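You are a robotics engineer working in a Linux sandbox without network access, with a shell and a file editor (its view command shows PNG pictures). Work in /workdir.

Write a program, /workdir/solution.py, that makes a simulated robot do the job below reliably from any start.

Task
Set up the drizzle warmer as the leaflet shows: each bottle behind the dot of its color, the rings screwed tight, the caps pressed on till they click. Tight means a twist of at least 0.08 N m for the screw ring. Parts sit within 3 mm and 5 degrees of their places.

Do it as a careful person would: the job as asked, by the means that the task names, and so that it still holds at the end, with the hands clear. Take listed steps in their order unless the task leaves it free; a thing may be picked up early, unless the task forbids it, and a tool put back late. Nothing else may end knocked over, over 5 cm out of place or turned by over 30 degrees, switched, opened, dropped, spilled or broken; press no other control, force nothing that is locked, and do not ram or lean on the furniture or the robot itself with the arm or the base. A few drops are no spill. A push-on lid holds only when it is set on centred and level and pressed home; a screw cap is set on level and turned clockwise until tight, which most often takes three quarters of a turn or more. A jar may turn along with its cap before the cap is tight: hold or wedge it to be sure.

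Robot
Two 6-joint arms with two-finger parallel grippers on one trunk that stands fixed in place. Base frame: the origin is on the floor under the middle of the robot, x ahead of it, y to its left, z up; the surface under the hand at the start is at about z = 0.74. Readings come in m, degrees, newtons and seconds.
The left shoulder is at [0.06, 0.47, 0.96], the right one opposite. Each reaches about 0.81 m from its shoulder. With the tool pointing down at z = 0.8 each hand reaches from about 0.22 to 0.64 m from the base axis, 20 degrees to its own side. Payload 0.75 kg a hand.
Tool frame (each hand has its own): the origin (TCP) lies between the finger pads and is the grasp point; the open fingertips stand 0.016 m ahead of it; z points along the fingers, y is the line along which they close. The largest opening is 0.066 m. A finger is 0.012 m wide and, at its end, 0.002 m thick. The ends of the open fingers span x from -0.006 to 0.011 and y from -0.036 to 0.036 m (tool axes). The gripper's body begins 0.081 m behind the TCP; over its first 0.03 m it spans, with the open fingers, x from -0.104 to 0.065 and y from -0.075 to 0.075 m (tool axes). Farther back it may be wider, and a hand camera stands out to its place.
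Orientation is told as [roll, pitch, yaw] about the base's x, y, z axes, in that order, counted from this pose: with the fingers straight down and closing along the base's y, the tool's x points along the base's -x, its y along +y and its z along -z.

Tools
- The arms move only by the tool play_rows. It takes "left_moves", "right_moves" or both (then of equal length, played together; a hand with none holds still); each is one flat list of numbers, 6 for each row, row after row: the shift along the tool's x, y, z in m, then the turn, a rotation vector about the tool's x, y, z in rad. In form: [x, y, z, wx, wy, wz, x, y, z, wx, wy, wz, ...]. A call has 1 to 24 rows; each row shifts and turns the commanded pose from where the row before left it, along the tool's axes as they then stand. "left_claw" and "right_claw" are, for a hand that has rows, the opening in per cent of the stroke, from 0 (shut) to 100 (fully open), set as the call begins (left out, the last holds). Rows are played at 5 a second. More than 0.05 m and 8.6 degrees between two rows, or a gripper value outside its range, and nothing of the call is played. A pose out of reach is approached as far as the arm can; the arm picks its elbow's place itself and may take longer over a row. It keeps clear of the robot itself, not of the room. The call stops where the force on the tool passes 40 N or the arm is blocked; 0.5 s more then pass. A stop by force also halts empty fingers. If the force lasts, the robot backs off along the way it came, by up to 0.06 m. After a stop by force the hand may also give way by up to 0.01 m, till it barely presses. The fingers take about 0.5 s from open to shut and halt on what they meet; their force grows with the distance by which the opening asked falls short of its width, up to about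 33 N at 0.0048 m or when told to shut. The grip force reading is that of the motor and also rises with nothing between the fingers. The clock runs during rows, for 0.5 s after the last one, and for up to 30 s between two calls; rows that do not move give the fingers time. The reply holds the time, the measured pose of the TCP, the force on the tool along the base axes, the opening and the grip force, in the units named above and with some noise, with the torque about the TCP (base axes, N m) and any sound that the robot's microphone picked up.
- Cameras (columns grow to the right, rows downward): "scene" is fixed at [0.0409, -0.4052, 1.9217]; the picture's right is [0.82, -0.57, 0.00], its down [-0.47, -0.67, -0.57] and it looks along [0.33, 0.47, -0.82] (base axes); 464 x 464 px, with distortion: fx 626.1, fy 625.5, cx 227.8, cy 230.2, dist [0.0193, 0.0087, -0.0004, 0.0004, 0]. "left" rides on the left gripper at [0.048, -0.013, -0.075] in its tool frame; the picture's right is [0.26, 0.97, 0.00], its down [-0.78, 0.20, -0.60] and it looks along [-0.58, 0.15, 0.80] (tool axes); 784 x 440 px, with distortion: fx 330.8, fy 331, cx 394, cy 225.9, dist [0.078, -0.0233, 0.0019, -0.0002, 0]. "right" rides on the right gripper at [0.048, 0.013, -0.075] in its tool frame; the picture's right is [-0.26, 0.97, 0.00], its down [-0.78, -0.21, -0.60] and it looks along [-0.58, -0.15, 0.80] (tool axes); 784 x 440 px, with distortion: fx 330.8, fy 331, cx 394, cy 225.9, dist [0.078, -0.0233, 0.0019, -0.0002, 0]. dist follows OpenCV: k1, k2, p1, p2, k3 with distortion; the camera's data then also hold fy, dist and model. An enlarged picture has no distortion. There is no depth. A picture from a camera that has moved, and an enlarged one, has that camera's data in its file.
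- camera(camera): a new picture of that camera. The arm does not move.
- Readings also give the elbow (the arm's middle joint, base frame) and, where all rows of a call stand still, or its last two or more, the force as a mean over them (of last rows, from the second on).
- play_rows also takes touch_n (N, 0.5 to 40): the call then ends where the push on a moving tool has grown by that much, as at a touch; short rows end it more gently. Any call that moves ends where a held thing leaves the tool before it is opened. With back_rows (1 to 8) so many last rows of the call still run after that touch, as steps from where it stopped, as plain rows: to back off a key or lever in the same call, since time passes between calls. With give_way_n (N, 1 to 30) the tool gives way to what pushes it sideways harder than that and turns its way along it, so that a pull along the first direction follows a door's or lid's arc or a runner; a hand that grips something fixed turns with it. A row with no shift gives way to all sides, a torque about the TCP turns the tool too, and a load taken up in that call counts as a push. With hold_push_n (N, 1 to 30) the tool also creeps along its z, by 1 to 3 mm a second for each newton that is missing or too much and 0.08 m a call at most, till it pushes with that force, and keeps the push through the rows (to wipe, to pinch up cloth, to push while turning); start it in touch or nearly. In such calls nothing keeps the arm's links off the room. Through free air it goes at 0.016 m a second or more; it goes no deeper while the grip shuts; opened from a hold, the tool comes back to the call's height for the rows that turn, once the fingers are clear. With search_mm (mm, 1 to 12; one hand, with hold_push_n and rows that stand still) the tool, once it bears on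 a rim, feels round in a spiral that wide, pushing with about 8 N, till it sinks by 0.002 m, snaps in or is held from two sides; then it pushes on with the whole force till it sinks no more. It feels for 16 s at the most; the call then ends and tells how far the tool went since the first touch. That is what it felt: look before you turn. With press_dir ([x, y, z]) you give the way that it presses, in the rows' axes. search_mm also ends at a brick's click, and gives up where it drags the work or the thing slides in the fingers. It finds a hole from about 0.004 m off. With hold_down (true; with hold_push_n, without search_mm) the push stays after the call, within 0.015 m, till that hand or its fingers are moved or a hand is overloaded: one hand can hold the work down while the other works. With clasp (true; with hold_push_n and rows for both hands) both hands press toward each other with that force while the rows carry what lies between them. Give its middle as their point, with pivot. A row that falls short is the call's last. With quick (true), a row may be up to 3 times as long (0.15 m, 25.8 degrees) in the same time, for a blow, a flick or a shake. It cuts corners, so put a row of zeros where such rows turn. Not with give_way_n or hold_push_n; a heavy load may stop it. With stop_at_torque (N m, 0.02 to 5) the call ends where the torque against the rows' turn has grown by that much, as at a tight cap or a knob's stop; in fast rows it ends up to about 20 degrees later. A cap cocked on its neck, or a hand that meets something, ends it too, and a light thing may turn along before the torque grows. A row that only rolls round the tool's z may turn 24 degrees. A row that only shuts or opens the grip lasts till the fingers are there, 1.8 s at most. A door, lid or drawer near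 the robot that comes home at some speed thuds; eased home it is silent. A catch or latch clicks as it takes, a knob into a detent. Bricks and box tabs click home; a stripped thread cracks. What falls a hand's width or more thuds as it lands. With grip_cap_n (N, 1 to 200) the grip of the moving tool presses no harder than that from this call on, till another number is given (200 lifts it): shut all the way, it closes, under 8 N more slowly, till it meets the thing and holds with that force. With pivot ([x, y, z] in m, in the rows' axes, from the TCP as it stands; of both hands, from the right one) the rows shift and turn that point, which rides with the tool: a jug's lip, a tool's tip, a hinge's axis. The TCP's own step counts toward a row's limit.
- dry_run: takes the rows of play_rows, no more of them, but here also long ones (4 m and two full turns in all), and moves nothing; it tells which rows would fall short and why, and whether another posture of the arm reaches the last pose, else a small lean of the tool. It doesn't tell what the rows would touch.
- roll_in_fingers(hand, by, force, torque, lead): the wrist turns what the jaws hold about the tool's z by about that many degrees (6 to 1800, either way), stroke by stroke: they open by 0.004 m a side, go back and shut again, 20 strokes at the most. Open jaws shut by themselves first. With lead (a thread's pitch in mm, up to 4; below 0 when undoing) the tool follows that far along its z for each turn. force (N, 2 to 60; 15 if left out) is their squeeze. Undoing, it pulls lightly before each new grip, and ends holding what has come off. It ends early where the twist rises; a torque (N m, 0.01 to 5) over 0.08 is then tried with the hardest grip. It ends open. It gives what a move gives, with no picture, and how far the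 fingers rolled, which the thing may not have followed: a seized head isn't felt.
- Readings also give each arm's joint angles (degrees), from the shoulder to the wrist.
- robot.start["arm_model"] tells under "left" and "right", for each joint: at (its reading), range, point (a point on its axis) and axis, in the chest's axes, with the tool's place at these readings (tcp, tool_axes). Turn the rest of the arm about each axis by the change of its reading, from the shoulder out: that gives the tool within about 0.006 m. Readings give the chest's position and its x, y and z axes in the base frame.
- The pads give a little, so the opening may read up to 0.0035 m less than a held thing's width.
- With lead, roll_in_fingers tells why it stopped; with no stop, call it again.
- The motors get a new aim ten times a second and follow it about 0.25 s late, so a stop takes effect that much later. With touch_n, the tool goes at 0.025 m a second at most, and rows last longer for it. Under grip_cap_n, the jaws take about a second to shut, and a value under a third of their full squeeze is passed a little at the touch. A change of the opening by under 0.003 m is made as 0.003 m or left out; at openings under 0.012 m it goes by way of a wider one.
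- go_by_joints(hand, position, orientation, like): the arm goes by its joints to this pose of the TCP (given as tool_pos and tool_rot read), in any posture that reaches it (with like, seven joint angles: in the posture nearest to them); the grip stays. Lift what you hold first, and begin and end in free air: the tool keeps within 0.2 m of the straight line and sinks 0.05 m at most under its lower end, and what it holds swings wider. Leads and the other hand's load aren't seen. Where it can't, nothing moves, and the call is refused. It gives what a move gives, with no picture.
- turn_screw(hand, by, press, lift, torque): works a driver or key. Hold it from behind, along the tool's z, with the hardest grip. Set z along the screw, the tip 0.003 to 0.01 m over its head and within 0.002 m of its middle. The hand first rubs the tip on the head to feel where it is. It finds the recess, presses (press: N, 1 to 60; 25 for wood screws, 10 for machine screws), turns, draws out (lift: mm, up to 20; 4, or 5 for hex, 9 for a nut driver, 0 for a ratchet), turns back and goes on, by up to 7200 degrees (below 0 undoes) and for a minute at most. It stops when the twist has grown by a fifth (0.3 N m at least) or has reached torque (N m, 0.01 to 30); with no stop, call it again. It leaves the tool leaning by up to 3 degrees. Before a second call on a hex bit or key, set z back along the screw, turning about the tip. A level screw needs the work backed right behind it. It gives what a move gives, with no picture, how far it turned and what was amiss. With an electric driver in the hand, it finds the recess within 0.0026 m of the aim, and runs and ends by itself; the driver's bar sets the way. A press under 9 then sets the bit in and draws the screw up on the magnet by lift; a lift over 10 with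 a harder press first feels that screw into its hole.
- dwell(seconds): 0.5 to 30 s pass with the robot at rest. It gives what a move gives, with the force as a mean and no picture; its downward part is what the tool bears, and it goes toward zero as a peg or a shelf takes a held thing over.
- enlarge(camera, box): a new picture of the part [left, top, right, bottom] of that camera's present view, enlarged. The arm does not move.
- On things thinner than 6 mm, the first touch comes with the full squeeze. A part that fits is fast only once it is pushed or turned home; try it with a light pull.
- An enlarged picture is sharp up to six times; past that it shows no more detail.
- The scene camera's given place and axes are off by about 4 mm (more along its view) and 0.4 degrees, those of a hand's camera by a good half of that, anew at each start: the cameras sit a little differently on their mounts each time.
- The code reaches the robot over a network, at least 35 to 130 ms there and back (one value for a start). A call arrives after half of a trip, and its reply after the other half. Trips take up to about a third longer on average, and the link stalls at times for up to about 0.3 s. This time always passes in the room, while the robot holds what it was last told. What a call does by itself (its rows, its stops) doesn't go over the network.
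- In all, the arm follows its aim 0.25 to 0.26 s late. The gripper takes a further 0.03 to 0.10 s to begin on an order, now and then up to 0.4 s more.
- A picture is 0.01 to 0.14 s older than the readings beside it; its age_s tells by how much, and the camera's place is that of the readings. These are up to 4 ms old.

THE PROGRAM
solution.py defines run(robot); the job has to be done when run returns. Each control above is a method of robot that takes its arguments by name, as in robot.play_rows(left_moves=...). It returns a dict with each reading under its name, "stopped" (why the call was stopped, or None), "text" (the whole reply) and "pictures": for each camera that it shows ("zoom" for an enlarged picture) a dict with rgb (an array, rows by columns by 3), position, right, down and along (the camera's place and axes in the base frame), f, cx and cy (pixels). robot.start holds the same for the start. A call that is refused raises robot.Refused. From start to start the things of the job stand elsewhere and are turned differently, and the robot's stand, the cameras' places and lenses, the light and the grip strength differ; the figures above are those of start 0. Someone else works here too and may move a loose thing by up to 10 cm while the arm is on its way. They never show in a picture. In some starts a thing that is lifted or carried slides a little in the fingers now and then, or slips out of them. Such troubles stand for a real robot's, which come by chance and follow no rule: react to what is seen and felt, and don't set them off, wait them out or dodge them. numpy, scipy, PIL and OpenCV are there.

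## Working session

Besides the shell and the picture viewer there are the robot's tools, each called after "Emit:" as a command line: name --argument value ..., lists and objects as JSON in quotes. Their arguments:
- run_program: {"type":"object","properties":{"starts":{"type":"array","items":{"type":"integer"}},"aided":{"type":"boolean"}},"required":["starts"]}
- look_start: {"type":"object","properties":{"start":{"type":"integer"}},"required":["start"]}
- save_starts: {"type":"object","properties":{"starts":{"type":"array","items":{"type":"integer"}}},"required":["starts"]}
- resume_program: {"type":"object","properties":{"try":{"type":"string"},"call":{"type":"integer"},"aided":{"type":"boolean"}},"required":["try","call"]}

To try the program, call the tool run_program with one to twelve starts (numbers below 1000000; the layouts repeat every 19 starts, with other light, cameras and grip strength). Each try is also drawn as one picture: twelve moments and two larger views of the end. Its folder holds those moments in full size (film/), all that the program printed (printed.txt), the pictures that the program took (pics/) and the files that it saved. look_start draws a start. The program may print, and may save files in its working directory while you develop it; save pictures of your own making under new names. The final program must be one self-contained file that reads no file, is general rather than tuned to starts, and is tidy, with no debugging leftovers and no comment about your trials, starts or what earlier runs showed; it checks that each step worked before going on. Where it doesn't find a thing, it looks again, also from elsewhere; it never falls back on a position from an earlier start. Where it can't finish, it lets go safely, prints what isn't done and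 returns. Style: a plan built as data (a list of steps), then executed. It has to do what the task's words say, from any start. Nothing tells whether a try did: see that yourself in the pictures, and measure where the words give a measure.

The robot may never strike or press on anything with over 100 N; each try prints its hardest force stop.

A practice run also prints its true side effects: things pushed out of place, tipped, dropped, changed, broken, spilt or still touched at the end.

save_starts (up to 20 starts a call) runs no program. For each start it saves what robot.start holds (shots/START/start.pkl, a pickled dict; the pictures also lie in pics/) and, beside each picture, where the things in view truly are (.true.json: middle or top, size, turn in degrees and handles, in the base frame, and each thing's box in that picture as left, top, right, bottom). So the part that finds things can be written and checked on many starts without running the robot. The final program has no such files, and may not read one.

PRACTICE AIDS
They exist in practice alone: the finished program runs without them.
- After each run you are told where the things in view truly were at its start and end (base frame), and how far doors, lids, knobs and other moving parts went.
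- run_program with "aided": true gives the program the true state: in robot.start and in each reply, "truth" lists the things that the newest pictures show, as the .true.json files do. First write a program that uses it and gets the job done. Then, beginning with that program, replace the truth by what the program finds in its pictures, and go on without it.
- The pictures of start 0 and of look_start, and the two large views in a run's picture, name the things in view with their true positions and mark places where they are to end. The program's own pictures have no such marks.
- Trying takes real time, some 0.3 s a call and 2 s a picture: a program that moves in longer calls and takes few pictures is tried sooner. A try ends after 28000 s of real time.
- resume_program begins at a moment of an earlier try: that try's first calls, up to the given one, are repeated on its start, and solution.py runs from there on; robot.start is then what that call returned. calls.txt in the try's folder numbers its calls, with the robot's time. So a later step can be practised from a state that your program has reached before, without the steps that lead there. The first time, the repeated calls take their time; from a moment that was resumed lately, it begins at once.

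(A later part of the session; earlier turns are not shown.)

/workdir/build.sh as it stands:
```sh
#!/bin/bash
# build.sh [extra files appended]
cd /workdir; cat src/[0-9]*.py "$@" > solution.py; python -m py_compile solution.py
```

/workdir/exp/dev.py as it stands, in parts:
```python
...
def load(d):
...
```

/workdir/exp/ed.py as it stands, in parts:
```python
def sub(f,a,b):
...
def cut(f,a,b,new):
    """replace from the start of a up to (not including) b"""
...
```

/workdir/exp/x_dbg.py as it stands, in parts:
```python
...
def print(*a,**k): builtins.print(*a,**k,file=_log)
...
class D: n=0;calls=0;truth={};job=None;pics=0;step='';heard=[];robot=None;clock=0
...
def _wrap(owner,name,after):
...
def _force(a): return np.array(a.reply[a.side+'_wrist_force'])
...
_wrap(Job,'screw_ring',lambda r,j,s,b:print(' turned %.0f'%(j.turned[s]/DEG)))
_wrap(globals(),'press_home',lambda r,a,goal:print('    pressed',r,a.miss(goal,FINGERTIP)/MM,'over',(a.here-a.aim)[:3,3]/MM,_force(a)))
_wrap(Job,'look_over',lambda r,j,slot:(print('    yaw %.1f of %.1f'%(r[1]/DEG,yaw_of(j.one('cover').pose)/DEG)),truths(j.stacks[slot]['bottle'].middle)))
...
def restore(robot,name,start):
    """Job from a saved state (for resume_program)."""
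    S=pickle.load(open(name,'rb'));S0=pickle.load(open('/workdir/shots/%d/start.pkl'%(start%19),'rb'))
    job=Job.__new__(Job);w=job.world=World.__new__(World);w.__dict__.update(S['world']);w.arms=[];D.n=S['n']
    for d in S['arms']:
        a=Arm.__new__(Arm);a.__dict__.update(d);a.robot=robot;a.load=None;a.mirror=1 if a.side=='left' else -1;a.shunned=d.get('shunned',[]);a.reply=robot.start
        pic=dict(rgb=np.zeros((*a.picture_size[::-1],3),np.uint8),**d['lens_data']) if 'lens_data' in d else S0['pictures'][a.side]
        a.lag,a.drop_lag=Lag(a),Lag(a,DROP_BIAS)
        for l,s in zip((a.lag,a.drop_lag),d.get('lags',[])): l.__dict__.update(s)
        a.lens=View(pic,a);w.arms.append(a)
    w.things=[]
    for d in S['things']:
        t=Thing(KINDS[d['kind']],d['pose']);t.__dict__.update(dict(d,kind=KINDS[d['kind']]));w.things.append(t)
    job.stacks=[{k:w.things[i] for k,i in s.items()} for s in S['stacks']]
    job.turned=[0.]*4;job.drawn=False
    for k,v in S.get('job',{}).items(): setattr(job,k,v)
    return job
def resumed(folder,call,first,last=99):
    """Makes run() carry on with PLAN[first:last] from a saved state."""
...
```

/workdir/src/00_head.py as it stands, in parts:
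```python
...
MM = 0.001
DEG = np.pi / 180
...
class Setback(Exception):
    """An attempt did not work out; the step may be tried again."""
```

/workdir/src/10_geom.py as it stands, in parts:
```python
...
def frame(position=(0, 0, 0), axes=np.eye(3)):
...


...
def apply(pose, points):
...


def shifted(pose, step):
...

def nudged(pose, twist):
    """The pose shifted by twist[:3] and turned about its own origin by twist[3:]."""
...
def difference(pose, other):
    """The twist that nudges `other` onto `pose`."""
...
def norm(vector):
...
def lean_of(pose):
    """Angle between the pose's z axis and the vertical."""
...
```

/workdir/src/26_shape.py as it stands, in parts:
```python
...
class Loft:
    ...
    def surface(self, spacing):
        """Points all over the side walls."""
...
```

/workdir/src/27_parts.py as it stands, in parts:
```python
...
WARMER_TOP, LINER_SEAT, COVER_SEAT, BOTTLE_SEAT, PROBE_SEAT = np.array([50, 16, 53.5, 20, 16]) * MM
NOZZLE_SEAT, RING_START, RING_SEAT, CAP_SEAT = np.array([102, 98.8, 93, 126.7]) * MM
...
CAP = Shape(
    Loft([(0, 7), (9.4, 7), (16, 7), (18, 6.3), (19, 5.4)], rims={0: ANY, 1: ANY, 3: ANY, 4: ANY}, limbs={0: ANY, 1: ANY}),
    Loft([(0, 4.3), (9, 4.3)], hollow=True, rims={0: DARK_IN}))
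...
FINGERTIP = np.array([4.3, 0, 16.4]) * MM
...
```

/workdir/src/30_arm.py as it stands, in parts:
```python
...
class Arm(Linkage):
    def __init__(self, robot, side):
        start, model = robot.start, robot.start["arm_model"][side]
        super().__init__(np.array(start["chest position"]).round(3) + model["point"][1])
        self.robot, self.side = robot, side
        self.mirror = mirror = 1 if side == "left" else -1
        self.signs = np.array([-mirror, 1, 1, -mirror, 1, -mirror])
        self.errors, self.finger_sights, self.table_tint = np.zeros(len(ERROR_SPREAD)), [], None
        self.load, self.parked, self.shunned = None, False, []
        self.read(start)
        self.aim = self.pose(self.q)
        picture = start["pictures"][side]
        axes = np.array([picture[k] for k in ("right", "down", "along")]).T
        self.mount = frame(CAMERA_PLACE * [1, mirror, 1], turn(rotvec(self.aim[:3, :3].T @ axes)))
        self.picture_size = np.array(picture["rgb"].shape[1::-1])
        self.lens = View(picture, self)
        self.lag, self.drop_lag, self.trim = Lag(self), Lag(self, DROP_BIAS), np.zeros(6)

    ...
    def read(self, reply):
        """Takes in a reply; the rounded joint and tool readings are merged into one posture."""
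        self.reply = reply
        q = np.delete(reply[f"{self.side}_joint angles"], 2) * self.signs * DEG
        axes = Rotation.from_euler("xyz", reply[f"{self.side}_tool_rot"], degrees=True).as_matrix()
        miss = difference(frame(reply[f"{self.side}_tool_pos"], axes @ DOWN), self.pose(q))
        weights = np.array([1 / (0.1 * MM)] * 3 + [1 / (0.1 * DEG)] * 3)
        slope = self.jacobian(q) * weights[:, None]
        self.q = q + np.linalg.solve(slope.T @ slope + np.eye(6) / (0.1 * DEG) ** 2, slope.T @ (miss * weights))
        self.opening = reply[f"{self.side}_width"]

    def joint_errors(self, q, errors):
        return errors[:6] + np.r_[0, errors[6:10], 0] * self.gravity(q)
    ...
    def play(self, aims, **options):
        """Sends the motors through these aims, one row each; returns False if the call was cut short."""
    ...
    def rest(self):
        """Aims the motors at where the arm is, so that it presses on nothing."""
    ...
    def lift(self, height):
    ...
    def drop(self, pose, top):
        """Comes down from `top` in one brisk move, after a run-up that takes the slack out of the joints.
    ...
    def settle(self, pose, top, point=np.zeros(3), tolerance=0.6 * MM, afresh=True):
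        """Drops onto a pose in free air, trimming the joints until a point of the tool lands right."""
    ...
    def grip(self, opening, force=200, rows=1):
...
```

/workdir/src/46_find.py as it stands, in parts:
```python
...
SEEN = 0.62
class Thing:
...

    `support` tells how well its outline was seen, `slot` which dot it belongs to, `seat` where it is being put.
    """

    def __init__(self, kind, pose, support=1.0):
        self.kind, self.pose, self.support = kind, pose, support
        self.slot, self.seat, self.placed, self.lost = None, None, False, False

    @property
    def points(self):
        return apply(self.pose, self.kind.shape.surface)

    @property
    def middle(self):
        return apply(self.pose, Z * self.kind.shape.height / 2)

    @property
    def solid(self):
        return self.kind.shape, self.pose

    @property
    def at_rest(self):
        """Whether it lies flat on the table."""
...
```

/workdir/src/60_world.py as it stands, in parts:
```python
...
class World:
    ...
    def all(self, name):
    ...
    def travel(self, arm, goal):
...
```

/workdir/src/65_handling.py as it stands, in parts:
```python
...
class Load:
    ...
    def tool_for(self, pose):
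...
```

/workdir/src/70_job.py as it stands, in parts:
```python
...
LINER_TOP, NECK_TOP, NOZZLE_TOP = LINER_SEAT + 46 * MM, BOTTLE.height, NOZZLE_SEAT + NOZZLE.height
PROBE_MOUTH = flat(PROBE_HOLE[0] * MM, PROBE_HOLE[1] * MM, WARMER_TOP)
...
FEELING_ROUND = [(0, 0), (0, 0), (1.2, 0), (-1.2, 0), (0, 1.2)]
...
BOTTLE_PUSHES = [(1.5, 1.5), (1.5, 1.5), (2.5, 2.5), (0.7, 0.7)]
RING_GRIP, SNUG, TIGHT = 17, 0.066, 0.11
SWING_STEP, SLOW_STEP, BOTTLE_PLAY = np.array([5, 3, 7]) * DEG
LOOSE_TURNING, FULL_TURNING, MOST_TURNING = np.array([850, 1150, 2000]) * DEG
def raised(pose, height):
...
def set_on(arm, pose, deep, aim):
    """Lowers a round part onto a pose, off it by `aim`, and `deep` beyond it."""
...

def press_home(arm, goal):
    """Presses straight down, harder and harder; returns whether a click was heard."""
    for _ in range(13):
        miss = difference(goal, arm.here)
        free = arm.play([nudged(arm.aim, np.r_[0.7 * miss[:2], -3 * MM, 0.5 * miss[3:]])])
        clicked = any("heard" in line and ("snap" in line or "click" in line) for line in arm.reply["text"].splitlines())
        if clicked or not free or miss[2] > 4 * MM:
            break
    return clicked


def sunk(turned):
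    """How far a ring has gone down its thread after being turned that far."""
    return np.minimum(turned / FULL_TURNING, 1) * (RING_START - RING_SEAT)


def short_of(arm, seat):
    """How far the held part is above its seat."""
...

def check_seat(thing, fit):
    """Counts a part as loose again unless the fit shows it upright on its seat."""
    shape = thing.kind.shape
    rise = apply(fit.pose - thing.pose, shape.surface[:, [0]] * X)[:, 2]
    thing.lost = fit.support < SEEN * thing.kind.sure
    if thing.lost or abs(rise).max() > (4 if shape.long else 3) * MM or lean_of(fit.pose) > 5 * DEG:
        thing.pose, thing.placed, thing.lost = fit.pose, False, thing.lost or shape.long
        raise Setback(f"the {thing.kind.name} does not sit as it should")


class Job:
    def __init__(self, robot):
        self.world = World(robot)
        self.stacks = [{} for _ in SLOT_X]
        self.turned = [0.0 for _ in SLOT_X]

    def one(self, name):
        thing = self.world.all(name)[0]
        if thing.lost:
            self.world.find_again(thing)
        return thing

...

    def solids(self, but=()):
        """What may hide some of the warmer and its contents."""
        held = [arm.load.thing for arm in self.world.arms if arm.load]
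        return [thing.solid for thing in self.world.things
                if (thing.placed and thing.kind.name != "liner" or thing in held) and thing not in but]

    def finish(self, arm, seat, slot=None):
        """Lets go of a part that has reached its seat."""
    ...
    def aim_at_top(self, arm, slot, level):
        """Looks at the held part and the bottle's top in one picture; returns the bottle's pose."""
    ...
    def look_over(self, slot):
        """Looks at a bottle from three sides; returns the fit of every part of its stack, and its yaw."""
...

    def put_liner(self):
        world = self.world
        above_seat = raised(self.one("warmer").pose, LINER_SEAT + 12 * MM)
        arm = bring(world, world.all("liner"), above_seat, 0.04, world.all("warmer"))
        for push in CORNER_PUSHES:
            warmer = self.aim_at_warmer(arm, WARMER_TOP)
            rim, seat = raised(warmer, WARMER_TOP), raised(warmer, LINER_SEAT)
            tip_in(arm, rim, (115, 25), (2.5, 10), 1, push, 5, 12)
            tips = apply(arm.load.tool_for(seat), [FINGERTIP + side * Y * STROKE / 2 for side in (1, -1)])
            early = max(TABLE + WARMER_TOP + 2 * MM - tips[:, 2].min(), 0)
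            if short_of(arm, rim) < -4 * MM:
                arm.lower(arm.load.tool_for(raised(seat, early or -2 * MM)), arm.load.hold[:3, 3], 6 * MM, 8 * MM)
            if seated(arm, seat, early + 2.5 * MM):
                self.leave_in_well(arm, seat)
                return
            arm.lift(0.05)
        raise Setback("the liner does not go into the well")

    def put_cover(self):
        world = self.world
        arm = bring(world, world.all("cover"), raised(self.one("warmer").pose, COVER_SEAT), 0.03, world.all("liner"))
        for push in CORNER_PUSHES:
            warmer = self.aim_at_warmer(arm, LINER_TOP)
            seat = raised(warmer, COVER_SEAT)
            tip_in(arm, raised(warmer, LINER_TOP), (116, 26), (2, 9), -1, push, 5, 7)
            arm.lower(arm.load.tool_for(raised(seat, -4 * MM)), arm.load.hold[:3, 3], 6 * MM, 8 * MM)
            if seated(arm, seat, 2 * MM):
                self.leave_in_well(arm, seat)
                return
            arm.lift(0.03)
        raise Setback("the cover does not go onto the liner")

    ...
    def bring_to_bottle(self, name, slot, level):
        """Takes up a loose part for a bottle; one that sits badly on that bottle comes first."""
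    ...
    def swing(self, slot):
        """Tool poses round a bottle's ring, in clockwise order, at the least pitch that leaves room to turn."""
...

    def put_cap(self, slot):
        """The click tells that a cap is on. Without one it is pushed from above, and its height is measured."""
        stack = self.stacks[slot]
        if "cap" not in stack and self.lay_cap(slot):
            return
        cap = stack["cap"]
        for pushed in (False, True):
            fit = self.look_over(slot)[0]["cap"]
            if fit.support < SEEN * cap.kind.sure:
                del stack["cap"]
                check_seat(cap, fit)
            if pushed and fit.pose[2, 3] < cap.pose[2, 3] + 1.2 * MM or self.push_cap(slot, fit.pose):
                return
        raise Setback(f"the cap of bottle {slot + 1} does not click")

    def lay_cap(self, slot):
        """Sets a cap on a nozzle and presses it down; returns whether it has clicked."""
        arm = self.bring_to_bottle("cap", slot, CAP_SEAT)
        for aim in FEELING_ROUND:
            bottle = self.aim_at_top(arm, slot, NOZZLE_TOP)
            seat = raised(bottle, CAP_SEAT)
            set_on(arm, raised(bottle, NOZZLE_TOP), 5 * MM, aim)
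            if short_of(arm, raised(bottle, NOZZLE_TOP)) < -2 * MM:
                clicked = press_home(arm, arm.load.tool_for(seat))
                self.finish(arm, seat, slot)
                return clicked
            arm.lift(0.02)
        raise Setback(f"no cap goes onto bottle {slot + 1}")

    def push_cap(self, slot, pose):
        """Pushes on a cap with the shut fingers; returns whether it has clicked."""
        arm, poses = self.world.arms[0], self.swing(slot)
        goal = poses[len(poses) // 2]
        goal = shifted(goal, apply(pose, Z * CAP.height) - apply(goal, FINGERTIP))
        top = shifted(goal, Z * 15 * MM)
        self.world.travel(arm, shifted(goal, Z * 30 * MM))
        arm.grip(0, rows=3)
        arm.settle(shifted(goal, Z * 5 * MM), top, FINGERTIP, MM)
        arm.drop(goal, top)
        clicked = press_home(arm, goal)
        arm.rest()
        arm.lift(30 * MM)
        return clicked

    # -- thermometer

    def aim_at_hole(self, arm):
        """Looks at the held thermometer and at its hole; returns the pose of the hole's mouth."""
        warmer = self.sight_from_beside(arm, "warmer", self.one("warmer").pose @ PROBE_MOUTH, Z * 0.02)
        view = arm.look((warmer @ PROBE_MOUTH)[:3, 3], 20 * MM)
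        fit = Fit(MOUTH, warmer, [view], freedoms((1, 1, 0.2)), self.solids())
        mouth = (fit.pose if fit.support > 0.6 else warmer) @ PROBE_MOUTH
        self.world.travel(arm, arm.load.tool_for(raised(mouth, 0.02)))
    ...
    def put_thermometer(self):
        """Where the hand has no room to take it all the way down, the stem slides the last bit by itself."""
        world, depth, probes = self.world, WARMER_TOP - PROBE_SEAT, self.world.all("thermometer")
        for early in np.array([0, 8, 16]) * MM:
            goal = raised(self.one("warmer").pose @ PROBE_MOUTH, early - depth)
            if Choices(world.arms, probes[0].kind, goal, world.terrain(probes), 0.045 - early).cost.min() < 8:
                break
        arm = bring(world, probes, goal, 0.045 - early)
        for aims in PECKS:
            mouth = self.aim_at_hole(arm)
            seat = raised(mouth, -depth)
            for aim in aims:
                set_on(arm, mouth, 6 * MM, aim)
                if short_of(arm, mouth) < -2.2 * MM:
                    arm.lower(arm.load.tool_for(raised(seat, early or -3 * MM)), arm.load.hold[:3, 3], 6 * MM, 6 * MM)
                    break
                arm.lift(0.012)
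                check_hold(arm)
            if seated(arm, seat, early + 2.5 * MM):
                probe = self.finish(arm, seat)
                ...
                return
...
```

```bash
cd /workdir && for r in 055_start22 055_start23 059_start20 059_start24; do echo "## $r"; grep -A22 'pressed False' runs/$r/log.txt | grep -v 'look_over \(bottle\|nozzle\|ring\)' | cut -c1-150; done
```

```text
## 055_start22
    pressed False [ 0.8  0.4  9.6] over [ 5.1 -5.1 17.2] [-1.7  0.4 21.5]
    f122 look_over cap sup 0.66 sh 1.00 d [-0.3 -0.3  0.2] [ 0.5 -0.6 -0.0]
    yaw -0.8 of -87.1
      TRUE white candy bottle [0.517, 0.189, 0.815] -87.0 0
      TRUE piping nozzle [0.516, 0.189, 0.878] -144.0 0
      TRUE tip cap [0.516, 0.189, 0.897] -95.0 0
    ! 1291 left  heard: snap
    pressed True [-0.7  0.6  1.8] over [ 3.5 -0.2 19.1] [-0.2  0.0 25.9]
== 19 cap pressed onto bottle 3 call 1293 t 1611 cpu 93 mem 264
  take cap right [ 436.1 -118.7  749.5] lean 0 pitch 0  cost 4.5 -> [287.5  -8.7 740.0] call 1293
    f123 take cap sup 0.79 sh 1.00 d [-0.7  0.2  0.0] [ 0.0  0.0  0.0]
    took 12.6 off [ 0.3  0.0 -0.2]
    f124 check_hold cap sup 0.83 sh 0.71 d [ 0.2  0.4  0.0] [ 0.5 -0.9 -0.0]
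  take cap left [287.5  -8.7 749.5] lean 0 pitch 7  cost 0.4 -> seat call 1326
    f125 take cap sup 0.81 sh 1.00 d [-1.7 -0.5  0.2] [ 0.0  0.0  0.0]
    took 12.6 off [ 0.5  0.0 -0.2]
    f126 check_hold cap sup 0.76 sh 0.70 d [ 0.5 -0.2 -0.6] [-0.4 -0.7 -0.0]
## 055_start23
    pressed False [-0.3  0.0  6.8] over [ 5.2 -6.8 17.0] [10.5 -5.0 20.1]
    f123 look_over cap sup 0.59 sh 1.00 d [ 0.5 -0.2  0.5] [ 0.1  0.4  0.0]
    yaw -0.3 of -78.7
      TRUE piping nozzle [0.531, 0.226, 0.878] -160.0 0
      TRUE chocolate bottle [0.531, 0.226, 0.815] -168.0 0
    settle left [ 0.4  0.5  1.5]
    ! 1180 left  heard: snap
    pressed True [-0.2  0.9  1.6] over [ 3.5 -9.0 15.9] [-8.2  4.3 16.2]
== 20 cap pressed onto bottle 4 call 1182 t 1406 cpu 90 mem 275
  take cap left [ 365.7   35.5  747.2] lean 90 pitch 60  cost 12.3 -> [ 405.0  118.8  740.0] call 1182
    f124 take cap sup 0.86 sh 1.00 d [-0.3 -0.4 -0.1] [-0.0  0.0  0.4]
    took 12.9 off [-0.5  0.0 -0.2]
    f125 check_hold cap sup 0.88 sh 0.75 d [-0.0  0.2 -0.9] [-0.3  0.4  0.1]
  take cap left [ 405.0  118.8  749.5] lean 0 pitch 7  cost 0.4 -> seat call 1213
    f126 take cap sup 0.75 sh 1.00 d [-2.1 -0.6  0.0] [ 0.0  0.0  0.0]
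    took 12.5 off [-0.9  0.0 -0.2]
    f127 check_hold cap sup 0.79 sh 0.67 d [-0.1  0.3  0.4] [-0.7 -1.4  0.0]
## 059_start20
    pressed False [ 0.1  0.4  4.9] over [ 5.5 -2.5 18.5] [ 1.3 -0.3 21.6]
    f114 look_over cap sup 0.60 sh 1.00 d [ 0.8  0.3  0.6] [-0.4 -0.1 -0.0]
    yaw -1.0 of -88.7
      TRUE pink candy bottle [0.521, 0.233, 0.815] -89.0 0
      TRUE piping nozzle [0.521, 0.234, 0.878] -64.0 0
      TRUE tip cap [0.521, 0.234, 0.897] -98.0 0
      TRUE screw ring [0.521, 0.233, 0.86] 148.0 0
    ! 1298 left  heard: snap
    pressed True [-0.7  0.3  1.5] over [ 4.5 -1.6 18.9] [ 5.5 -1.3 24.3]
== 18 cap pressed onto bottle 2 call 1300 t 1645 cpu 112 mem 230
  take cap left [380.0 -87.1 749.5] lean 0 pitch 22  cost 2.6 -> seat call 1300
    f115 take cap sup 0.80 sh 1.00 d [-0.2  0.9 -0.1] [ 0.0  0.0  0.0]
    took 12.6 off [-0.8  0.0 -0.4]
    f116 check_hold cap sup 0.82 sh 0.68 d [ 0.7 -0.1 -0.4] [-0.5 -1.6  0.0]
    f117 sight_top spout sup 0.76 sh 0.76 d [-1.2  1.5  0.1] [ 0.0  0.0  0.0]
    settle left [-1.2 -0.6  0.1]
    set_on [ 0.2  0.5 -5.2] F [ 1.9 -1.4  4.4]
## 059_start24
    pressed False [-0.5  0.1  7.5] over [  6.4   2.2  18.0] [-0.7  0.9 23.2]
    f114 look_over cap sup 0.65 sh 1.00 d [ 0.4  0.1  0.3] [ 0.2  0.6 -0.0]
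    yaw -0.6 of -92.2
      TRUE pink candy bottle [0.505, 0.342, 0.815] -92.0 0
      TRUE piping nozzle [0.505, 0.342, 0.878] 152.0 0
      TRUE screw ring [0.505, 0.342, 0.86] -106.0 0
      TRUE tip cap [0.504, 0.342, 0.897] 95.0 0
    ! 1172 left  heard: snap
    pressed True [-0.9  0.3  1.3] over [  5.9   2.0  15.8] [ 7.7 -2.0 23.4]
== 18 cap pressed onto bottle 2 call 1174 t 1494 cpu 89 mem 228
  take cap right [ 441.3 -166.8  749.6] lean 0 pitch 0  cost 4.4 -> [288.8 -36.3 740.0] call 1174
    f115 take cap sup 0.79 sh 1.00 d [-0.5  0.3  0.1] [ 0.0  0.0  0.0]
    took 12.9 off [ 0.2  0.0 -0.5]
    f116 check_hold cap sup 0.84 sh 0.73 d [-0.2 -0.2  1.0] [ 0.8 -0.9 -0.0]
  take cap left [288.8 -36.3 749.5] lean 0 pitch 7  cost 0.4 -> seat call 1200
    f117 take cap sup 0.78 sh 1.00 d [-0.0  0.8  0.0] [ 0.0  0.0  0.0]
    took 13.1 off [ 0.1  0.0 -0.1]
```

```bash
cd /workdir && for d in runs/059_* runs/065_*; do n=$(grep -c REFUSED $d/log.txt); echo -n "${d##*/}:$n "; done; echo; grep -h -B2 -A1 REFUSED runs/065_*/log.txt | cut -c1-140 | head -120
```

```text
059_start20:2 059_start21:0 059_start24:0 059_start26:2 059_start27:0 059_start28:0 059_start30:1 059_start32:5 059_start33:0 059_start34:2 059_start35:1 059_start36:3 065_start114:0 065_start115:2 065_start116:0 065_start117:0 065_start118:0 065_start120:0 065_start124:0 065_start126:0 065_start127:1 065_start129:1 065_start131:2 065_start132:0 
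    f125 take cap sup 0.82 sh 1.00 d [ 0.3 -0.3 -0.1] [-0.0 -0.0 -0.3]
    took 12.9 off [-1.0  0.0 -0.3]
    REFUSED go_by_joints it found no way there; nothing moved
    f126 check_hold cap sup 0.87 sh 0.79 d [ 0.0  0.1  0.7] [ 0.5  0.6  0.0]
--
    f135 take probe sup 0.89 sh 1.00 d [ 0.8  1.3 -0.0] [ 0.0  0.0 -0.0]
    took 26.9 off [-0.4  0.0 -0.4]
    REFUSED go_by_joints it found no way there; nothing moved
    f136 check_hold probe sup 0.80 sh 0.78 d [-0.5 -1.1 -0.7] [-0.6  0.2 -0.0]
--
    drop miss [-1.7  1.8 -3.5]
    took 31.3 off [-0.3  0.0 -0.5]
    REFUSED go_by_joints it found no way there; nothing moved
    f90 check_hold ring sup 0.75 sh 0.88 d [-0.1 -0.5  0.4] [-0.3 -0.1 -0.0]
--
    f142 take cap sup 0.54 sh 1.00 d [ 2.6  1.8 -0.2] [ 0.0 -0.0  0.6]
    took 12.5 off [-0.7  0.0  0.1]
    REFUSED go_by_joints it found no way there; nothing moved
    f143 check_hold cap sup 0.80 sh 0.75 d [ 1.1 -0.9 -0.7] [-0.3 -1.2  0.0]
--
    f119 take cap sup 0.86 sh 1.00 d [-1.7 -0.3 -0.3] [ 0.0  0.0  0.7]
    took 12.7 off [-0.7  0.0  0.2]
    REFUSED go_by_joints it found no way there; nothing moved
    f120 check_hold cap sup 0.90 sh 0.72 d [-0.0  0.3 -0.5] [ 0.2  0.0 -0.0]
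--
    f126 take cap sup 0.83 sh 1.00 d [-1.7 -0.1 -0.3] [-0.0  0.0  0.0]
    took 12.7 off [-0.1  0.0  0.1]
    REFUSED go_by_joints it found no way there; nothing moved
    f127 check_hold cap sup 0.90 sh 0.74 d [ 0.1  0.2 -0.2] [ 0.4  0.1 -0.0]
```

```bash
cd /workdir && cat exp/t_state.py; cat exp/sh.py; cat exp/ed.py; cat runs/065_start116/log.txt | cut -c1-170 | head -90
```

```text
"""offline job from a saved state"""
import sys,os,types,pickle
os.chdir('/workdir/tmp')
src=''.join(open(f).read() for f in sorted(__import__('glob').glob('/workdir/src/[0-9]*.py')))
exec(src);exec(open('/workdir/exp/x_dbg.py').read());print=builtins.print
def offline(folder,call):
    robot=types.SimpleNamespace(start={},n=0)
    return restore(robot,'/workdir/runs/%s/state_%d.pkl'%(folder,call),int(folder.split('start')[1]))
import sys,glob
exec(open('/workdir/exp/dev.py').read())
# sh.py RUN n n .. RUN n ..   (RUN contains '_')
ims=[]
for a in sys.argv[1:]:
    if '_' in a: run='/workdir/runs/'+a;continue
    fs=sorted(glob.glob(run+'/pics/%03d_*.png'%int(a[1:]))) if a[0]=='p' else sorted(glob.glob(run+'/f%03d_*.jpg'%int(a)))
    for f in fs: ims.append(cv2.resize(cv2.imread(f)[...,::-1],None,fx=.75,fy=.75,interpolation=cv2.INTER_AREA))
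sheet(ims,1780)
def sub(f,a,b):
    import glob
    f=glob.glob('/workdir/src/%s*'%f)[0] if '/' not in f else '/workdir/'+f
    s=open(f).read();assert s.count(a)==1,(f,s.count(a),a);open(f,'w').write(s.replace(a,b))
def cut(f,a,b,new):
    """replace from the start of a up to (not including) b"""
    import glob
    f=glob.glob('/workdir/src/%s*'%f)[0] if '/' not in f else '/workdir/'+f
    s=open(f).read();assert s.count(a)==1,(f,s.count(a),a);i=s.index(a);j=s.index(b,i+1) if b else len(s);open(f,'w').write(s[:i]+new+s[j:])
== 0 look over the table call 0 t 0 cpu 1 mem 110
  stock war92 cov75 lin88 sta93 bot72 bot66 bot64 bot62 rin86 rin85 rin84 rin76 cap81 cap79 cap78 cap76 the74 noz75 noz73 noz71 noz47 wall 0.656
    find cap [(0.78, 90)]
  inspect cap [513.1 -91.3 746.9] True [513.4 -91.3 746.9] lean 90
    find nozzle [(0.61, 0)]
  inspect nozzle [648.9 -68.9 756.5] True [648.4 -75.3 756.8] lean 0
== 1 parts behind the warmer to the front call 101 t 130 cpu 54 mem 295
== 2 liner into the well call 101 t 130 cpu 55 mem 267
  take liner left [ 469.0  209.2  762.6] lean 0 pitch 7 * cost 6.8 -> seat call 101
    f1 take liner sup 0.81 sh 0.63 d [ 0.3  0.5 -0.0] [ 0.0  0.0 -0.1]
    took 50.6 off [ 0.2  0.0 -0.3]
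    f2 check_hold liner sup 0.79 sh 0.66 d [-0.4  0.4  0.0] [ 0.0 -1.3 -0.3]
    f3 check_hold liner sup 0.92 sh 0.66 d [-0.2  0.9 -0.8] [ 0.3 -0.9 -0.5]
    f4 check_hold liner sup 0.95 sh 0.66 d [-0.9  0.7 -1.2] [ 0.7  0.4 -0.8]
    f5 check_hold liner sup 0.96 sh 0.66 d [-1.9  0.4 -1.6] [ 1.0  2.0 -1.1]
    f6 check_hold liner sup 0.98 sh 0.67 d [-2.9  0.2 -2.1] [ 1.5  3.6 -1.4]
    f7 check_hold liner sup 0.19 sh 0.66 d [-2.1  1.5 -2.5] [ 2.3  2.6 -0.9]
    f8 check_hold liner sup 0.39 sh 0.66 d [-2.5  1.6 -3.0] [ 2.7  3.4 -1.0]
    f9 sight warmer sup 0.93 sh 0.34 d [-0.1  0.0  0.1] [ 0.0  0.0 -0.0]
    tip_in [ -1.3   0.1 -14.0] [-0.0  0.2  0.1] F [-22.2  11.7  -0.2]
    lower miss [ 0.1  0.8  1.9] F [ 20.5 -11.0   6.6]
    f10 check_hold liner sup 0.91 sh 0.66 d [ 0.4 -0.2 -0.3] [-0.3 -0.8  0.1]
    f11 check_hold liner sup 0.97 sh 0.67 d [ 0.2 -0.3 -0.9] [-0.2 -0.3 -0.1]
    f12 check_hold liner sup 0.97 sh 0.67 d [-0.9 -0.4 -1.1] [ 0.2  1.3 -0.4]
    f13 check_hold liner sup 0.97 sh 0.67 d [-2.0 -0.3 -1.4] [ 0.6  3.0 -0.7]
    f14 check_hold liner sup 0.94 sh 0.67 d [-2.5 -0.4 -1.9] [ 0.9  3.8 -1.0]
    f15 leave_in_well liner sup 0.95 sh 0.64 d [-0.1 -0.4  2.2] [ 1.3 -0.4  0.4]
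liner into the well: the liner does not sit as it should
== 2 liner into the well call 150 t 185 cpu 57 mem 266
    find liner [(0.29, 0)]
    f16 sightings liner sup 0.83 sh 1.00 d [-0.1  0.4  0.2] [-0.1  0.1  0.2]
    f17 sightings liner sup 0.82 sh 1.00 d [-0.2  0.3 -0.0] [ 0.1  0.3 -0.1]
    f18 sightings liner sup 0.80 sh 1.00 d [ 0.3  1.7 -0.1] [ 0.2  0.2  0.3]
    f19 sightings liner sup 0.80 sh 1.00 d [ 0.0  1.9 -0.1] [ 0.3  0.4  0.1]
    f20 sightings liner sup 0.82 sh 1.00 d [-0.2 -2.3 -0.2] [-0.0 -0.1  0.1]
    f21 sightings liner sup 0.28 sh 1.00 d [-0.5 -0.2 -0.1] [ 0.1  0.5  0.3]
    f22 sightings liner sup 0.30 sh 1.00 d [-0.2  0.7 -0.1] [ 0.2  0.4  0.0]
    f23 sightings liner sup 0.74 sh 1.00 d [ 0.4  0.7 -0.4] [ 0.2  0.2  0.3]
    f24 sightings liner sup 0.23 sh 1.00 d [-5.7  1.8 -0.6] [ 1.8  7.3  0.0]
  inspect liner [ 619.0  171.9  781.2] True [ 617.9  174.3  779.4] lean 0
liner into the well: no way is open to bring a liner to its place
== 2 liner into the well call 168 t 209 cpu 62 mem 328
    find liner [(0.24, 0)]
    f25 sightings liner sup 0.80 sh 1.00 d [-0.2 -0.7 -0.5] [ 0.2  0.7  0.2]
    f26 sightings liner sup 0.79 sh 1.00 d [-1.5  0.2  1.1] [ 0.0  0.8  0.2]
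    f27 sightings liner sup 0.78 sh 1.00 d [-0.5  1.1 -0.3] [ 0.2  0.9 -0.0]
    f28 sightings liner sup 0.17 sh 1.00 d [-0.7 -0.1 -0.4] [ 0.1  0.9 -0.0]
    f29 sightings liner sup 0.74 sh 1.00 d [-1.2  1.6  1.0] [ 0.2  0.9  0.4]
    f30 sightings liner sup 0.19 sh 1.00 d [-0.0  0.2 -0.6] [ 0.3  0.8  0.3]
    f31 sightings liner sup 0.12 sh 1.00 d [-1.5  0.5  1.1] [ 0.0  1.0  0.2]
    f32 sightings liner sup 0.72 sh 1.00 d [-0.7 -0.0 -0.4] [ 0.2  0.9 -0.0]
    f33 sightings liner sup 0.22 sh 0.99 d [-5.7  1.9 -1.0] [ 1.7  6.8  0.1]
  inspect liner [ 617.9  174.3  779.4] True [ 617.7  174.3  779.3] lean 1
liner into the well: no way is open to bring a liner to its place
== 2 liner into the well call 185 t 232 cpu 67 mem 334
    find liner [(0.27, 0)]
    f34 sightings liner sup 0.85 sh 1.00 d [-0.2  0.3  0.6] [-0.4 -0.5 -0.6]
    f35 sightings liner sup 0.82 sh 1.00 d [ 0.6  1.6  0.2] [ 0.0 -0.4 -0.0]
    f36 sightings liner sup 0.84 sh 1.00 d [-0.2 -2.4  0.4] [-0.3 -0.6 -0.3]
    f37 sightings liner sup 0.84 sh 1.00 d [-1.0  1.0  1.8] [-0.2 -0.3 -0.0]
    f38 sightings liner sup 0.76 sh 1.00 d [-1.3  1.9  1.2] [ 0.3  0.7  0.4]
    f39 sightings liner sup 0.28 sh 1.00 d [-0.3  0.8  0.5] [-0.1 -0.2 -0.4]
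    f40 sightings liner sup 0.77 sh 1.00 d [ 0.3  0.5  0.2] [-0.1 -0.3 -0.3]
    f41 sightings liner sup 0.12 sh 1.00 d [-0.2  0.4  0.6] [-0.2 -0.4 -0.4]
    f42 sightings liner sup 0.23 sh 0.99 d [-5.1  1.5 -1.0] [ 1.7  6.7  0.1]
  inspect liner [ 617.7  174.3  779.3] True [ 618.4  174.3  779.6] lean 1
liner into the well: no way is open to bring a liner to its place
== 2 liner into the well call 202 t 256 cpu 73 mem 357
    find liner [(0.27, 0)]
    f43 sightings liner sup 0.85 sh 1.00 d [ 0.1 -0.3  0.3] [-0.2 -0.3  0.1]
    f44 sightings liner sup 0.85 sh 1.00 d [ 0.0 -0.1  0.3] [-0.1 -0.3 -0.1]
    f45 sightings liner sup 0.82 sh 1.00 d [ 0.5  1.5  0.1] [ 0.1 -0.2 -0.0]
    f46 sightings liner sup 0.82 sh 1.00 d [ 0.6  1.6  0.2] [ 0.2 -0.3  0.4]
    f47 sightings liner sup 0.25 sh 1.00 d [-0.9  0.3  1.0] [-0.5  0.4 -0.3]
    f48 sightings liner sup 0.39 sh 1.00 d [-0.1 -0.5  0.3] [-0.0 -0.3 -0.0]
    f49 sightings liner sup 0.29 sh 1.00 d [-0.8  0.2  1.1] [-0.5  0.2 -0.3]
    f50 sightings liner sup 0.62 sh 1.00 d [-0.0 -1.5 -0.5] [-0.3  0.5 -0.2]
    f51 sightings liner sup 0.24 sh 1.00 d [-5.6  1.3 -1.0] [ 1.7  6.9  0.1]
  inspect liner [ 618.4  174.3  779.6] True [ 618.0  174.4  779.7] lean 0
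liner into the well: no way is open to bring a liner to its place
== 2 liner into the well call 219 t 279 cpu 78 mem 366
    find liner [(0.28, 0)]
    f52 sightings liner sup 0.84 sh 1.00 d [ 0.2  1.1  0.5] [-0.1 -0.4 -0.1]
    f53 sightings liner sup 0.84 sh 1.00 d [ 0.4 -0.6  0.0] [-0.3 -0.5 -0.0]
    f54 sightings liner sup 0.83 sh 1.00 d [-0.6 -2.2  0.6] [-0.1 -0.5 -0.1]
    f55 sightings liner sup 0.81 sh 1.00 d [ 1.0  2.0 -0.2] [ 0.2 -0.3  0.3]
    f56 sightings liner sup 0.83 sh 1.00 d [ 0.6  2.1  0.1] [ 0.2 -0.3  0.2]
    f57 sightings liner sup 0.68 sh 1.00 d [ 0.0  0.3  0.0] [ 0.2  0.2 -0.1]
    f58 sightings liner sup 0.18 sh 1.00 d [ 0.4 -0.6  0.0] [-0.3 -0.4  0.0]
    f59 sightings liner sup 0.82 sh 1.00 d [-1.0  0.8  1.5] [-0.2 -0.2  0.5]
```

```bash
cd /workdir && cat src/00_head.py && cat > tmp/e15.py <<'EOF'
exec(open('exp/ed.py').read())
# clicks are counted in every reply
sub('30','''        self.load, self.parked, self.shunned = None, False, []
''','''        self.load, self.parked, self.shunned, self.clicks = None, False, [], 0
''')
sub('30','''        self.opening = reply[f"{self.side}_width"]
''','''        self.opening = reply[f"{self.side}_width"]
        self.clicks += len(re.findall("heard.*(?:snap|click)", reply["text"]))
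''')
sub('30','''    @property
    def twist(self):''','''    @property
    def push(self):
        """The force with which the tool bears down."""
        return self.reply[f"{self.side}_wrist_force"][2]

    @property
    def twist(self):''')
cut('70','def press_home','def sunk','''def press_home(arm, goal):
    """Presses straight down, harder and harder, until a click is heard or the tool slips."""
    before = arm.clicks
    for _ in range(26):
        miss = difference(goal, arm.here)
        free = arm.play([nudged(arm.aim, np.r_[0.7 * miss[:2], -3 * MM, 0.5 * miss[3:]])])
        if arm.clicks > before or not free or arm.push > HARDEST_PUSH or max(miss[2], norm(miss[:2])) > 4 * MM:
            break


''')
sub('70','''RING_GRIP, SNUG, TIGHT = 17, 0.066, 0.11
''','''RING_GRIP, SNUG, TIGHT, HARDEST_PUSH = 17, 0.066, 0.11, 34
''')
cut('70','def check_seat','class Job','''def sits_on(thing, seat):
    """Whether a part stands upright on a seat."""
    shape, gap = thing.kind.shape, thing.pose - seat
    rise = abs(apply(gap, shape.surface[:, [0]] * X)[:, 2]).max()
    return rise < (4 if shape.long else 3) * MM and norm(gap[:2, 3]) < 8 * MM and lean_of(thing.pose) < 5 * DEG


def check_seat(thing, fit):
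    """Counts a part as loose again unless the fit shows it on its seat."""
    seat, thing.pose, thing.lost = thing.pose, fit.pose, fit.support < SEEN * thing.kind.sure
    if thing.lost or not sits_on(thing, seat):
        thing.placed, thing.lost = False, thing.lost or thing.kind.shape.long
        raise Setback(f"the {thing.kind.name} does not sit as it should")
    thing.pose = seat


''')
sub('70','''    def solids(self, but=()):''','''    def in_place(self, name, place):
        """Whether a part is at its place on the warmer already: it may have slipped there, or been doubted wrongly."""
        thing = self.world.all(name)[0]
        thing.seat = self.one("warmer").pose @ place
        if sits_on(self.one(name), thing.seat):
            thing.pose, thing.placed = thing.seat, True
        return thing.placed

    def solids(self, but=()):''')
sub('70','''    def put_liner(self):
        world = self.world
''','''    def put_liner(self):
        world = self.world
        if self.in_place("liner", frame(Z * LINER_SEAT)):
            return
''')
sub('70','''    def put_cover(self):
        world = self.world
''','''    def put_cover(self):
        world = self.world
        if self.in_place("cover", frame(Z * COVER_SEAT)):
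            return
''')
sub('70','''        for early in np.array([0, 8, 16]) * MM:
''','''        if self.in_place("thermometer", raised(PROBE_MOUTH, -depth)):
            return
        for early in np.array([0, 8, 16]) * MM:
''')
cut('70','    def put_cap(self','    # -- thermometer','''    def put_cap(self, slot):
        """Only the click tells that a cap is on; without one it is pushed from above, from one side after another."""
        stack, before = self.stacks[slot], self.clicks
        if "cap" not in stack:
            self.lay_cap(slot)
        for side in (0.5, 0.25, 0.75):
            if self.clicks > before:
                break
            fit = self.look_over(slot)[0]["cap"]
            if fit.support < SEEN * stack["cap"].kind.sure:
                check_seat(stack.pop("cap"), fit)
            self.push_cap(slot, fit.pose, side)
        if self.clicks == before:
            raise Setback(f"the cap of bottle {slot + 1} does not click")

    def lay_cap(self, slot):
        """Sets a cap on a nozzle and presses it down."""
        arm = self.bring_to_bottle("cap", slot, CAP_SEAT)
        for aim in FEELING_ROUND:
            bottle = self.aim_at_top(arm, slot, NOZZLE_TOP)
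            seat = raised(bottle, CAP_SEAT)
            set_on(arm, raised(bottle, NOZZLE_TOP), 5 * MM, aim)
            if short_of(arm, raised(bottle, NOZZLE_TOP)) < -2 * MM:
                press_home(arm, arm.load.tool_for(seat))
                self.finish(arm, seat, slot)
                return
            arm.lift(0.02)
        raise Setback(f"no cap goes onto bottle {slot + 1}")

    def push_cap(self, slot, pose, side):
        """Pushes on a cap with the shut fingers, provided that they come down on its middle."""
        arm, poses = self.world.arms[0], self.swing(slot)
        goal = poses[int(len(poses) * side)]
        goal = shifted(goal, apply(pose, Z * CAP.height) - apply(goal, FINGERTIP))
        top = shifted(goal, Z * 15 * MM)
        self.world.travel(arm, shifted(goal, Z * 30 * MM))
        arm.grip(0, rows=3)
        arm.settle(shifted(goal, Z * 5 * MM), top, FINGERTIP, MM)
        arm.drop(goal, top)
        if norm(arm.miss(goal, FINGERTIP)[:2]) < 2.5 * MM:
            press_home(arm, goal)
        arm.rest()
        arm.lift(30 * MM)

''')
EOF
python tmp/e15.py; grep -n "class Thing" -A50 src/46_find.py; grep -n "class Fit" -A70 src/26_shape.py
```

```text
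"""Sets up the drizzle warmer as its leaflet shows.

The arms first calibrate themselves from their own pictures. The plan (see PLAN) is then
worked off step by step; every step looks, acts and checks its result.
Lengths are in metres and angles in radians unless a name or a docstring says otherwise.
"""
import collections
import contextlib
import copy
import functools
import itertools

import cv2
import numpy as np
from scipy import ndimage, sparse
from scipy.spatial import ConvexHull
from scipy.spatial.transform import Rotation

MM = 0.001
DEG = np.pi / 180
X, Y, Z = np.eye(3)
TABLE = 0.74


class Setback(Exception):
    """An attempt did not work out; the step may be tried again."""


10:class Thing:
11-    """A part of the kit.
12-
13-    `support` tells how well its outline was seen, `slot` which dot it belongs to, `seat` where it is being put.
14-    """
15-
16-    def __init__(self, kind, pose, support=1.0):
17-        self.kind, self.pose, self.support = kind, pose, support
18-        self.slot, self.seat, self.placed, self.lost = None, None, False, False
19-
20-    @property
21-    def points(self):
22-        return apply(self.pose, self.kind.shape.surface)
23-
24-    @property
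25-    def middle(self):
26-        return apply(self.pose, Z * self.kind.shape.height / 2)
27-
28-    @property
29-    def solid(self):
30-        return self.kind.shape, self.pose
31-
32-    @property
33-    def at_rest(self):
34-        """Whether it lies flat on the table."""
35-        return any(abs(self.pose[2, 2] - rest[2, 2]) < 0.03 and abs(self.pose[2, 3] - TABLE - rest[2, 3]) < 3 * MM
36-                   for rest in self.kind.rests)
37-
38-    def shown_by(self, fit):
39-        """Whether a fit shows the thing; a weak one counts only right where the thing is expected."""
40-        return fit.support > self.kind.sure * (SEEN if norm((fit.pose - self.pose)[:3, 3]) < 3.5 * MM else 0.85)
41-
42-    def covers(self, points, margin=0.0):
43-        """Whether points lie over the thing's bounding box, grown by a margin."""
44-        shape, offset = self.kind.shape, (np.asarray(points) - self.middle) * [1, 1, 0]
45-        if lean_of(self.pose) % np.pi < 20 * DEG and not self.kind.period:
46-            return np.linalg.norm(offset, axis=-1) < shape.radius + margin
47-        return np.all(abs(offset @ self.pose[:3, :3]) < np.r_[shape.half, shape.height / 2] + margin, axis=-1)
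48-
49-
50-def best_views(views, point, count, steep=0.0):
51-    """The views that show a point largest and most steeply."""
52-    def worth(view):
53-        shown = view.shows(point, 10) and not view.behind_fingers(point[None])[0]
54-        rise = unit(view.eye - point)[2]
55-        return shown * (rise > steep) * min(view.scale(point), 3000) * rise ** 2
56-    return [view for view in sorted(views, key=worth, reverse=True)[:count] if worth(view) > 0]
57-
58-
59-def on_table(thing, shift):
60-    """Freedoms of a thing that rests on the table, `shift` mm from where it is thought to be."""
211:class Fit:
212-    """A shape fitted to views, starting from `pose` and free along the 1-sigma twists in `freedom`.
213-
214-    `support` is the share of the shown outline that lies on edges; a long shape's ends have to agree too.
215-    `share` tells how much of the outline shows.
216-    """
217-
218-    def __init__(self, shape, pose, views, freedom, others=(), coarse=True):
219-        self.pose, self.support, self.share = pose, 0.0, 0.0
220-        origin, state = pose[:3, 3], np.zeros(freedom.shape[1])
221-        for reach in ([None] if coarse else []) + [4, 3, 2, 2]:
222-            self.outlines = [o for o in (Outline(shape, self.pose, v, others) for v in views) if len(o.points)]
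223-            if sum(len(o.points) for o in self.outlines) < 12:
224-                self.support = 0.0
225-                return
226-            if reach is None:
227-                state = search(self.outlines, origin, freedom)
228-            else:
229-                state = self.refined(state, freedom, reach)
230-            self.pose = nudged(pose, freedom @ state)
231-        self.share = max(o.share for o in self.outlines)
232-
233-    def refined(self, state, freedom, reach):
234-        slope = np.vstack([np.einsum("nak,na->nk", o.slopes(self.pose[:3, 3], freedom), o.normals)
235-                           for o in self.outlines])
236-        gap, clear = np.hstack([o.nearest_edges(reach) for o in self.outlines])
237-        near = np.concatenate([np.full(len(o.points), np.hypot(0.7, 0.1 * MM * o.view.scale(self.pose[:3, 3])))
238-                               for o in self.outlines])
239-        change = np.zeros(len(state))
240-        for _ in range(4):
241-            agree = clear / (1 + ((gap - slope @ change) / near) ** 2) ** 2
242-            weight = agree / near ** 2 * min(1, 60 / len(gap))
243-            normal = slope.T @ (slope * weight[:, None]) + np.eye(len(state))
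244-            change = np.linalg.solve(normal, slope.T @ (weight * gap) - state)
245-        match = clear / (1 + ((gap - slope @ change) / (1.5 * near)) ** 4)
246-        crosswise = match[np.concatenate([o.crosswise for o in self.outlines])]
247-        self.support = float(min(match.mean(), 2 * crosswise.mean() if len(crosswise) > 5 else 1))
248-        return state + change
249-
250-
251-def freedoms(shift=(0, 0, 0), spin=(0, 0, 0), axes=np.eye(3), lever=(0, 0, 0)):
252-    """Twists along and about `axes` (mm, degrees); `lever` leads from the turns' centre to the origin."""
253-    shifts = [np.r_[axis * size * MM, 0, 0, 0] for axis, size in zip(axes.T, shift) if size]
254-    spins = [np.r_[np.cross(axis, lever), axis] * size * DEG for axis, size in zip(axes.T, spin) if size]
255-    return np.array(shifts + spins).T
256-
257-
```

```bash
cd /workdir && cat > tmp/e15b.py <<'EOF'
exec(open('exp/ed.py').read())
sub('00','import itertools\n','import itertools\nimport re\n')
sub('70','''    def one(self, name):''','''    @property
    def clicks(self):
        return sum(arm.clicks for arm in self.world.arms)

    def one(self, name):''')
sub('exp/x_dbg.py','''_wrap(globals(),'press_home',lambda r,a,goal:print('    pressed',r,''','''_ph=press_home
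def press_home(a,goal):
    b=a.clicks;pl=a.play
    def play(*x,**k):
        r=pl(*x,**k)
        if D.keep: print('      step',a.miss(goal,FINGERTIP)/MM,difference(goal,a.here)[3:]/DEG,'over',(a.here-a.aim)[:3,3]/MM,_force(a))
        return r
    a.play=play
    try: _ph(a,goal)
    finally: del a.play
    return a.clicks>b
_wrap(globals(),'press_home',lambda r,a,goal:print('    pressed',r,''')
sub('exp/x_dbg.py','''a.shunned=d.get('shunned',[]);''','''a.shunned=d.get('shunned',[]);a.clicks=0;''')
EOF
python tmp/e15b.py; python - <<'EOF'
import pickle
s=pickle.load(open('/workdir/shots/0/start.pkl','rb'));print(s.keys());print(s['text'][:1500])
EOF
cat > exp/x_r.py <<'EOF'
D.more=300
resumed('065_start116',150,2,4)
EOF
./build.sh exp/x_dbg.py exp/x_r.py
```

```text
dict_keys(['stopped', 'text', 'clock', 'left_tool_pos', 'left_tool_rot', 'left_wrist_force', 'left_wrist_torque', 'left_width', 'left_grasp_force', 'left_joint angles', 'left_elbow', 'right_tool_pos', 'right_tool_rot', 'right_wrist_force', 'right_wrist_torque', 'right_width', 'right_grasp_force', 'right_joint angles', 'right_elbow', 'chest position', 'chest axes', 'pictures', 'arm_model'])
clock: 0.0
left_tool_pos: [0.436, 0.3005, 1.004]
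left_tool_rot: [0.4, 0.8, -0.1]
left_wrist_force: [0.1, -0.6, 0.9]
left_wrist_torque: [0.01, 0.03, -0.02]
left_width: 0.0659
left_grasp_force: 0.1
left_joint angles: [24.3, 11.5, 0.0, 85.8, 0.0, 83.6, 24.1]
left_elbow: [0.1679, 0.421, 1.242]
right_tool_pos: [0.2872, -0.0245, 1.0434]
right_tool_rot: [-0.8, 0.5, 0.3]
right_wrist_force: [-0.8, -0.9, -0.4]
right_wrist_torque: [-0.04, 0.0, 0.01]
right_width: 0.0659
right_grasp_force: 0.1
right_joint angles: [63.0, 32.0, 0.0, 46.4, 0.1, 102.5, 62.6]
right_elbow: [0.155, -0.2831, 1.183]
chest position: [-0.0, 0.0001, 0.9601]
chest axes: [[1.0, 0.0, 0.0], [0.0, 1.0, 0.0], [0.0, 0.0, 1.0]]
```

Emit:
resume_program --try "065_start116" --call 150

```text
start 116: the program ran to its end; ended at 241 s after 54 calls; force stops 0; side effects: none; picture: runs/066_start116/film.png
truly, at the start (base frame, m): drizzle warmer middle [0.611, 0.174, 0.765], turned -103.0 degrees; warmer liner middle [0.474, 0.207, 0.763], turned -93.0 degrees; warmer cover middle [0.361, 0.216, 0.746], turned -84.0 degrees; pink candy bottle middle [0.512, 0.404, 0.795], turned -82.0 degrees; piping nozzle middle [0.544, -0.175, 0.756], turned 97.0 degrees; white candy bottle middle [0.416, 0.409, 0.795], turned -77.0 degrees; piping nozzle middle [0.329, -0.038, 0.756], turned 142.0 degrees; chocolate bottle middle [0.457, 0.471, 0.795], turned -85.0 degrees; piping nozzle middle [0.443, 0.052, 0.756], turned -176.0 degrees; blue candy bottle middle [0.337, 0.392, 0.795], turned -88.0 degrees; piping nozzle middle [0.652, -0.077, 0.756], turned -81.0 degrees; candy thermometer middle [0.43, 0.535, 0.749], turned -72.0 degrees; screw ring middle [0.357, 0.022, 0.747], turned -79.0 degrees; tip cap middle [0.486, -0.209, 0.749], turned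 -74.0 degrees; screw ring middle [0.414, -0.035, 0.747], turned -79.0 degrees; tip cap middle [0.448, -0.17, 0.749], turned -90.0 degrees
truly, at the end (base frame, m): drizzle warmer middle [0.611, 0.174, 0.765], turned -103.0 degrees; warmer liner middle [0.625, 0.17, 0.779], turned -103.0 degrees; warmer cover middle [0.626, 0.17, 0.8], turned -103.0 degrees; pink candy bottle middle [0.512, 0.404, 0.795], turned -82.0 degrees; piping nozzle middle [0.544, -0.175, 0.756], turned 97.0 degrees; white candy bottle middle [0.416, 0.409, 0.795], turned -77.0 degrees; piping nozzle middle [0.329, -0.038, 0.756], turned 142.0 degrees; chocolate bottle middle [0.457, 0.471, 0.795], turned -85.0 degrees; piping nozzle middle [0.443, 0.052, 0.756], turned -176.0 degrees; piping nozzle middle [0.652, -0.077, 0.756], turned -81.0 degrees; candy thermometer middle [0.43, 0.535, 0.749], turned -72.0 degrees; screw ring middle [0.357, 0.022, 0.747], turned -79.0 degrees; tip cap middle [0.486, -0.209, 0.749], turned -74.0 degrees; screw ring middle [0.414, -0.035, 0.747], turned -79.0 degrees; tip cap middle [0.448, -0.17, 0.749], turned -90.0 degrees; screw ring middle [0.47, -0.028, 0.747], turned -113.0 degrees
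```

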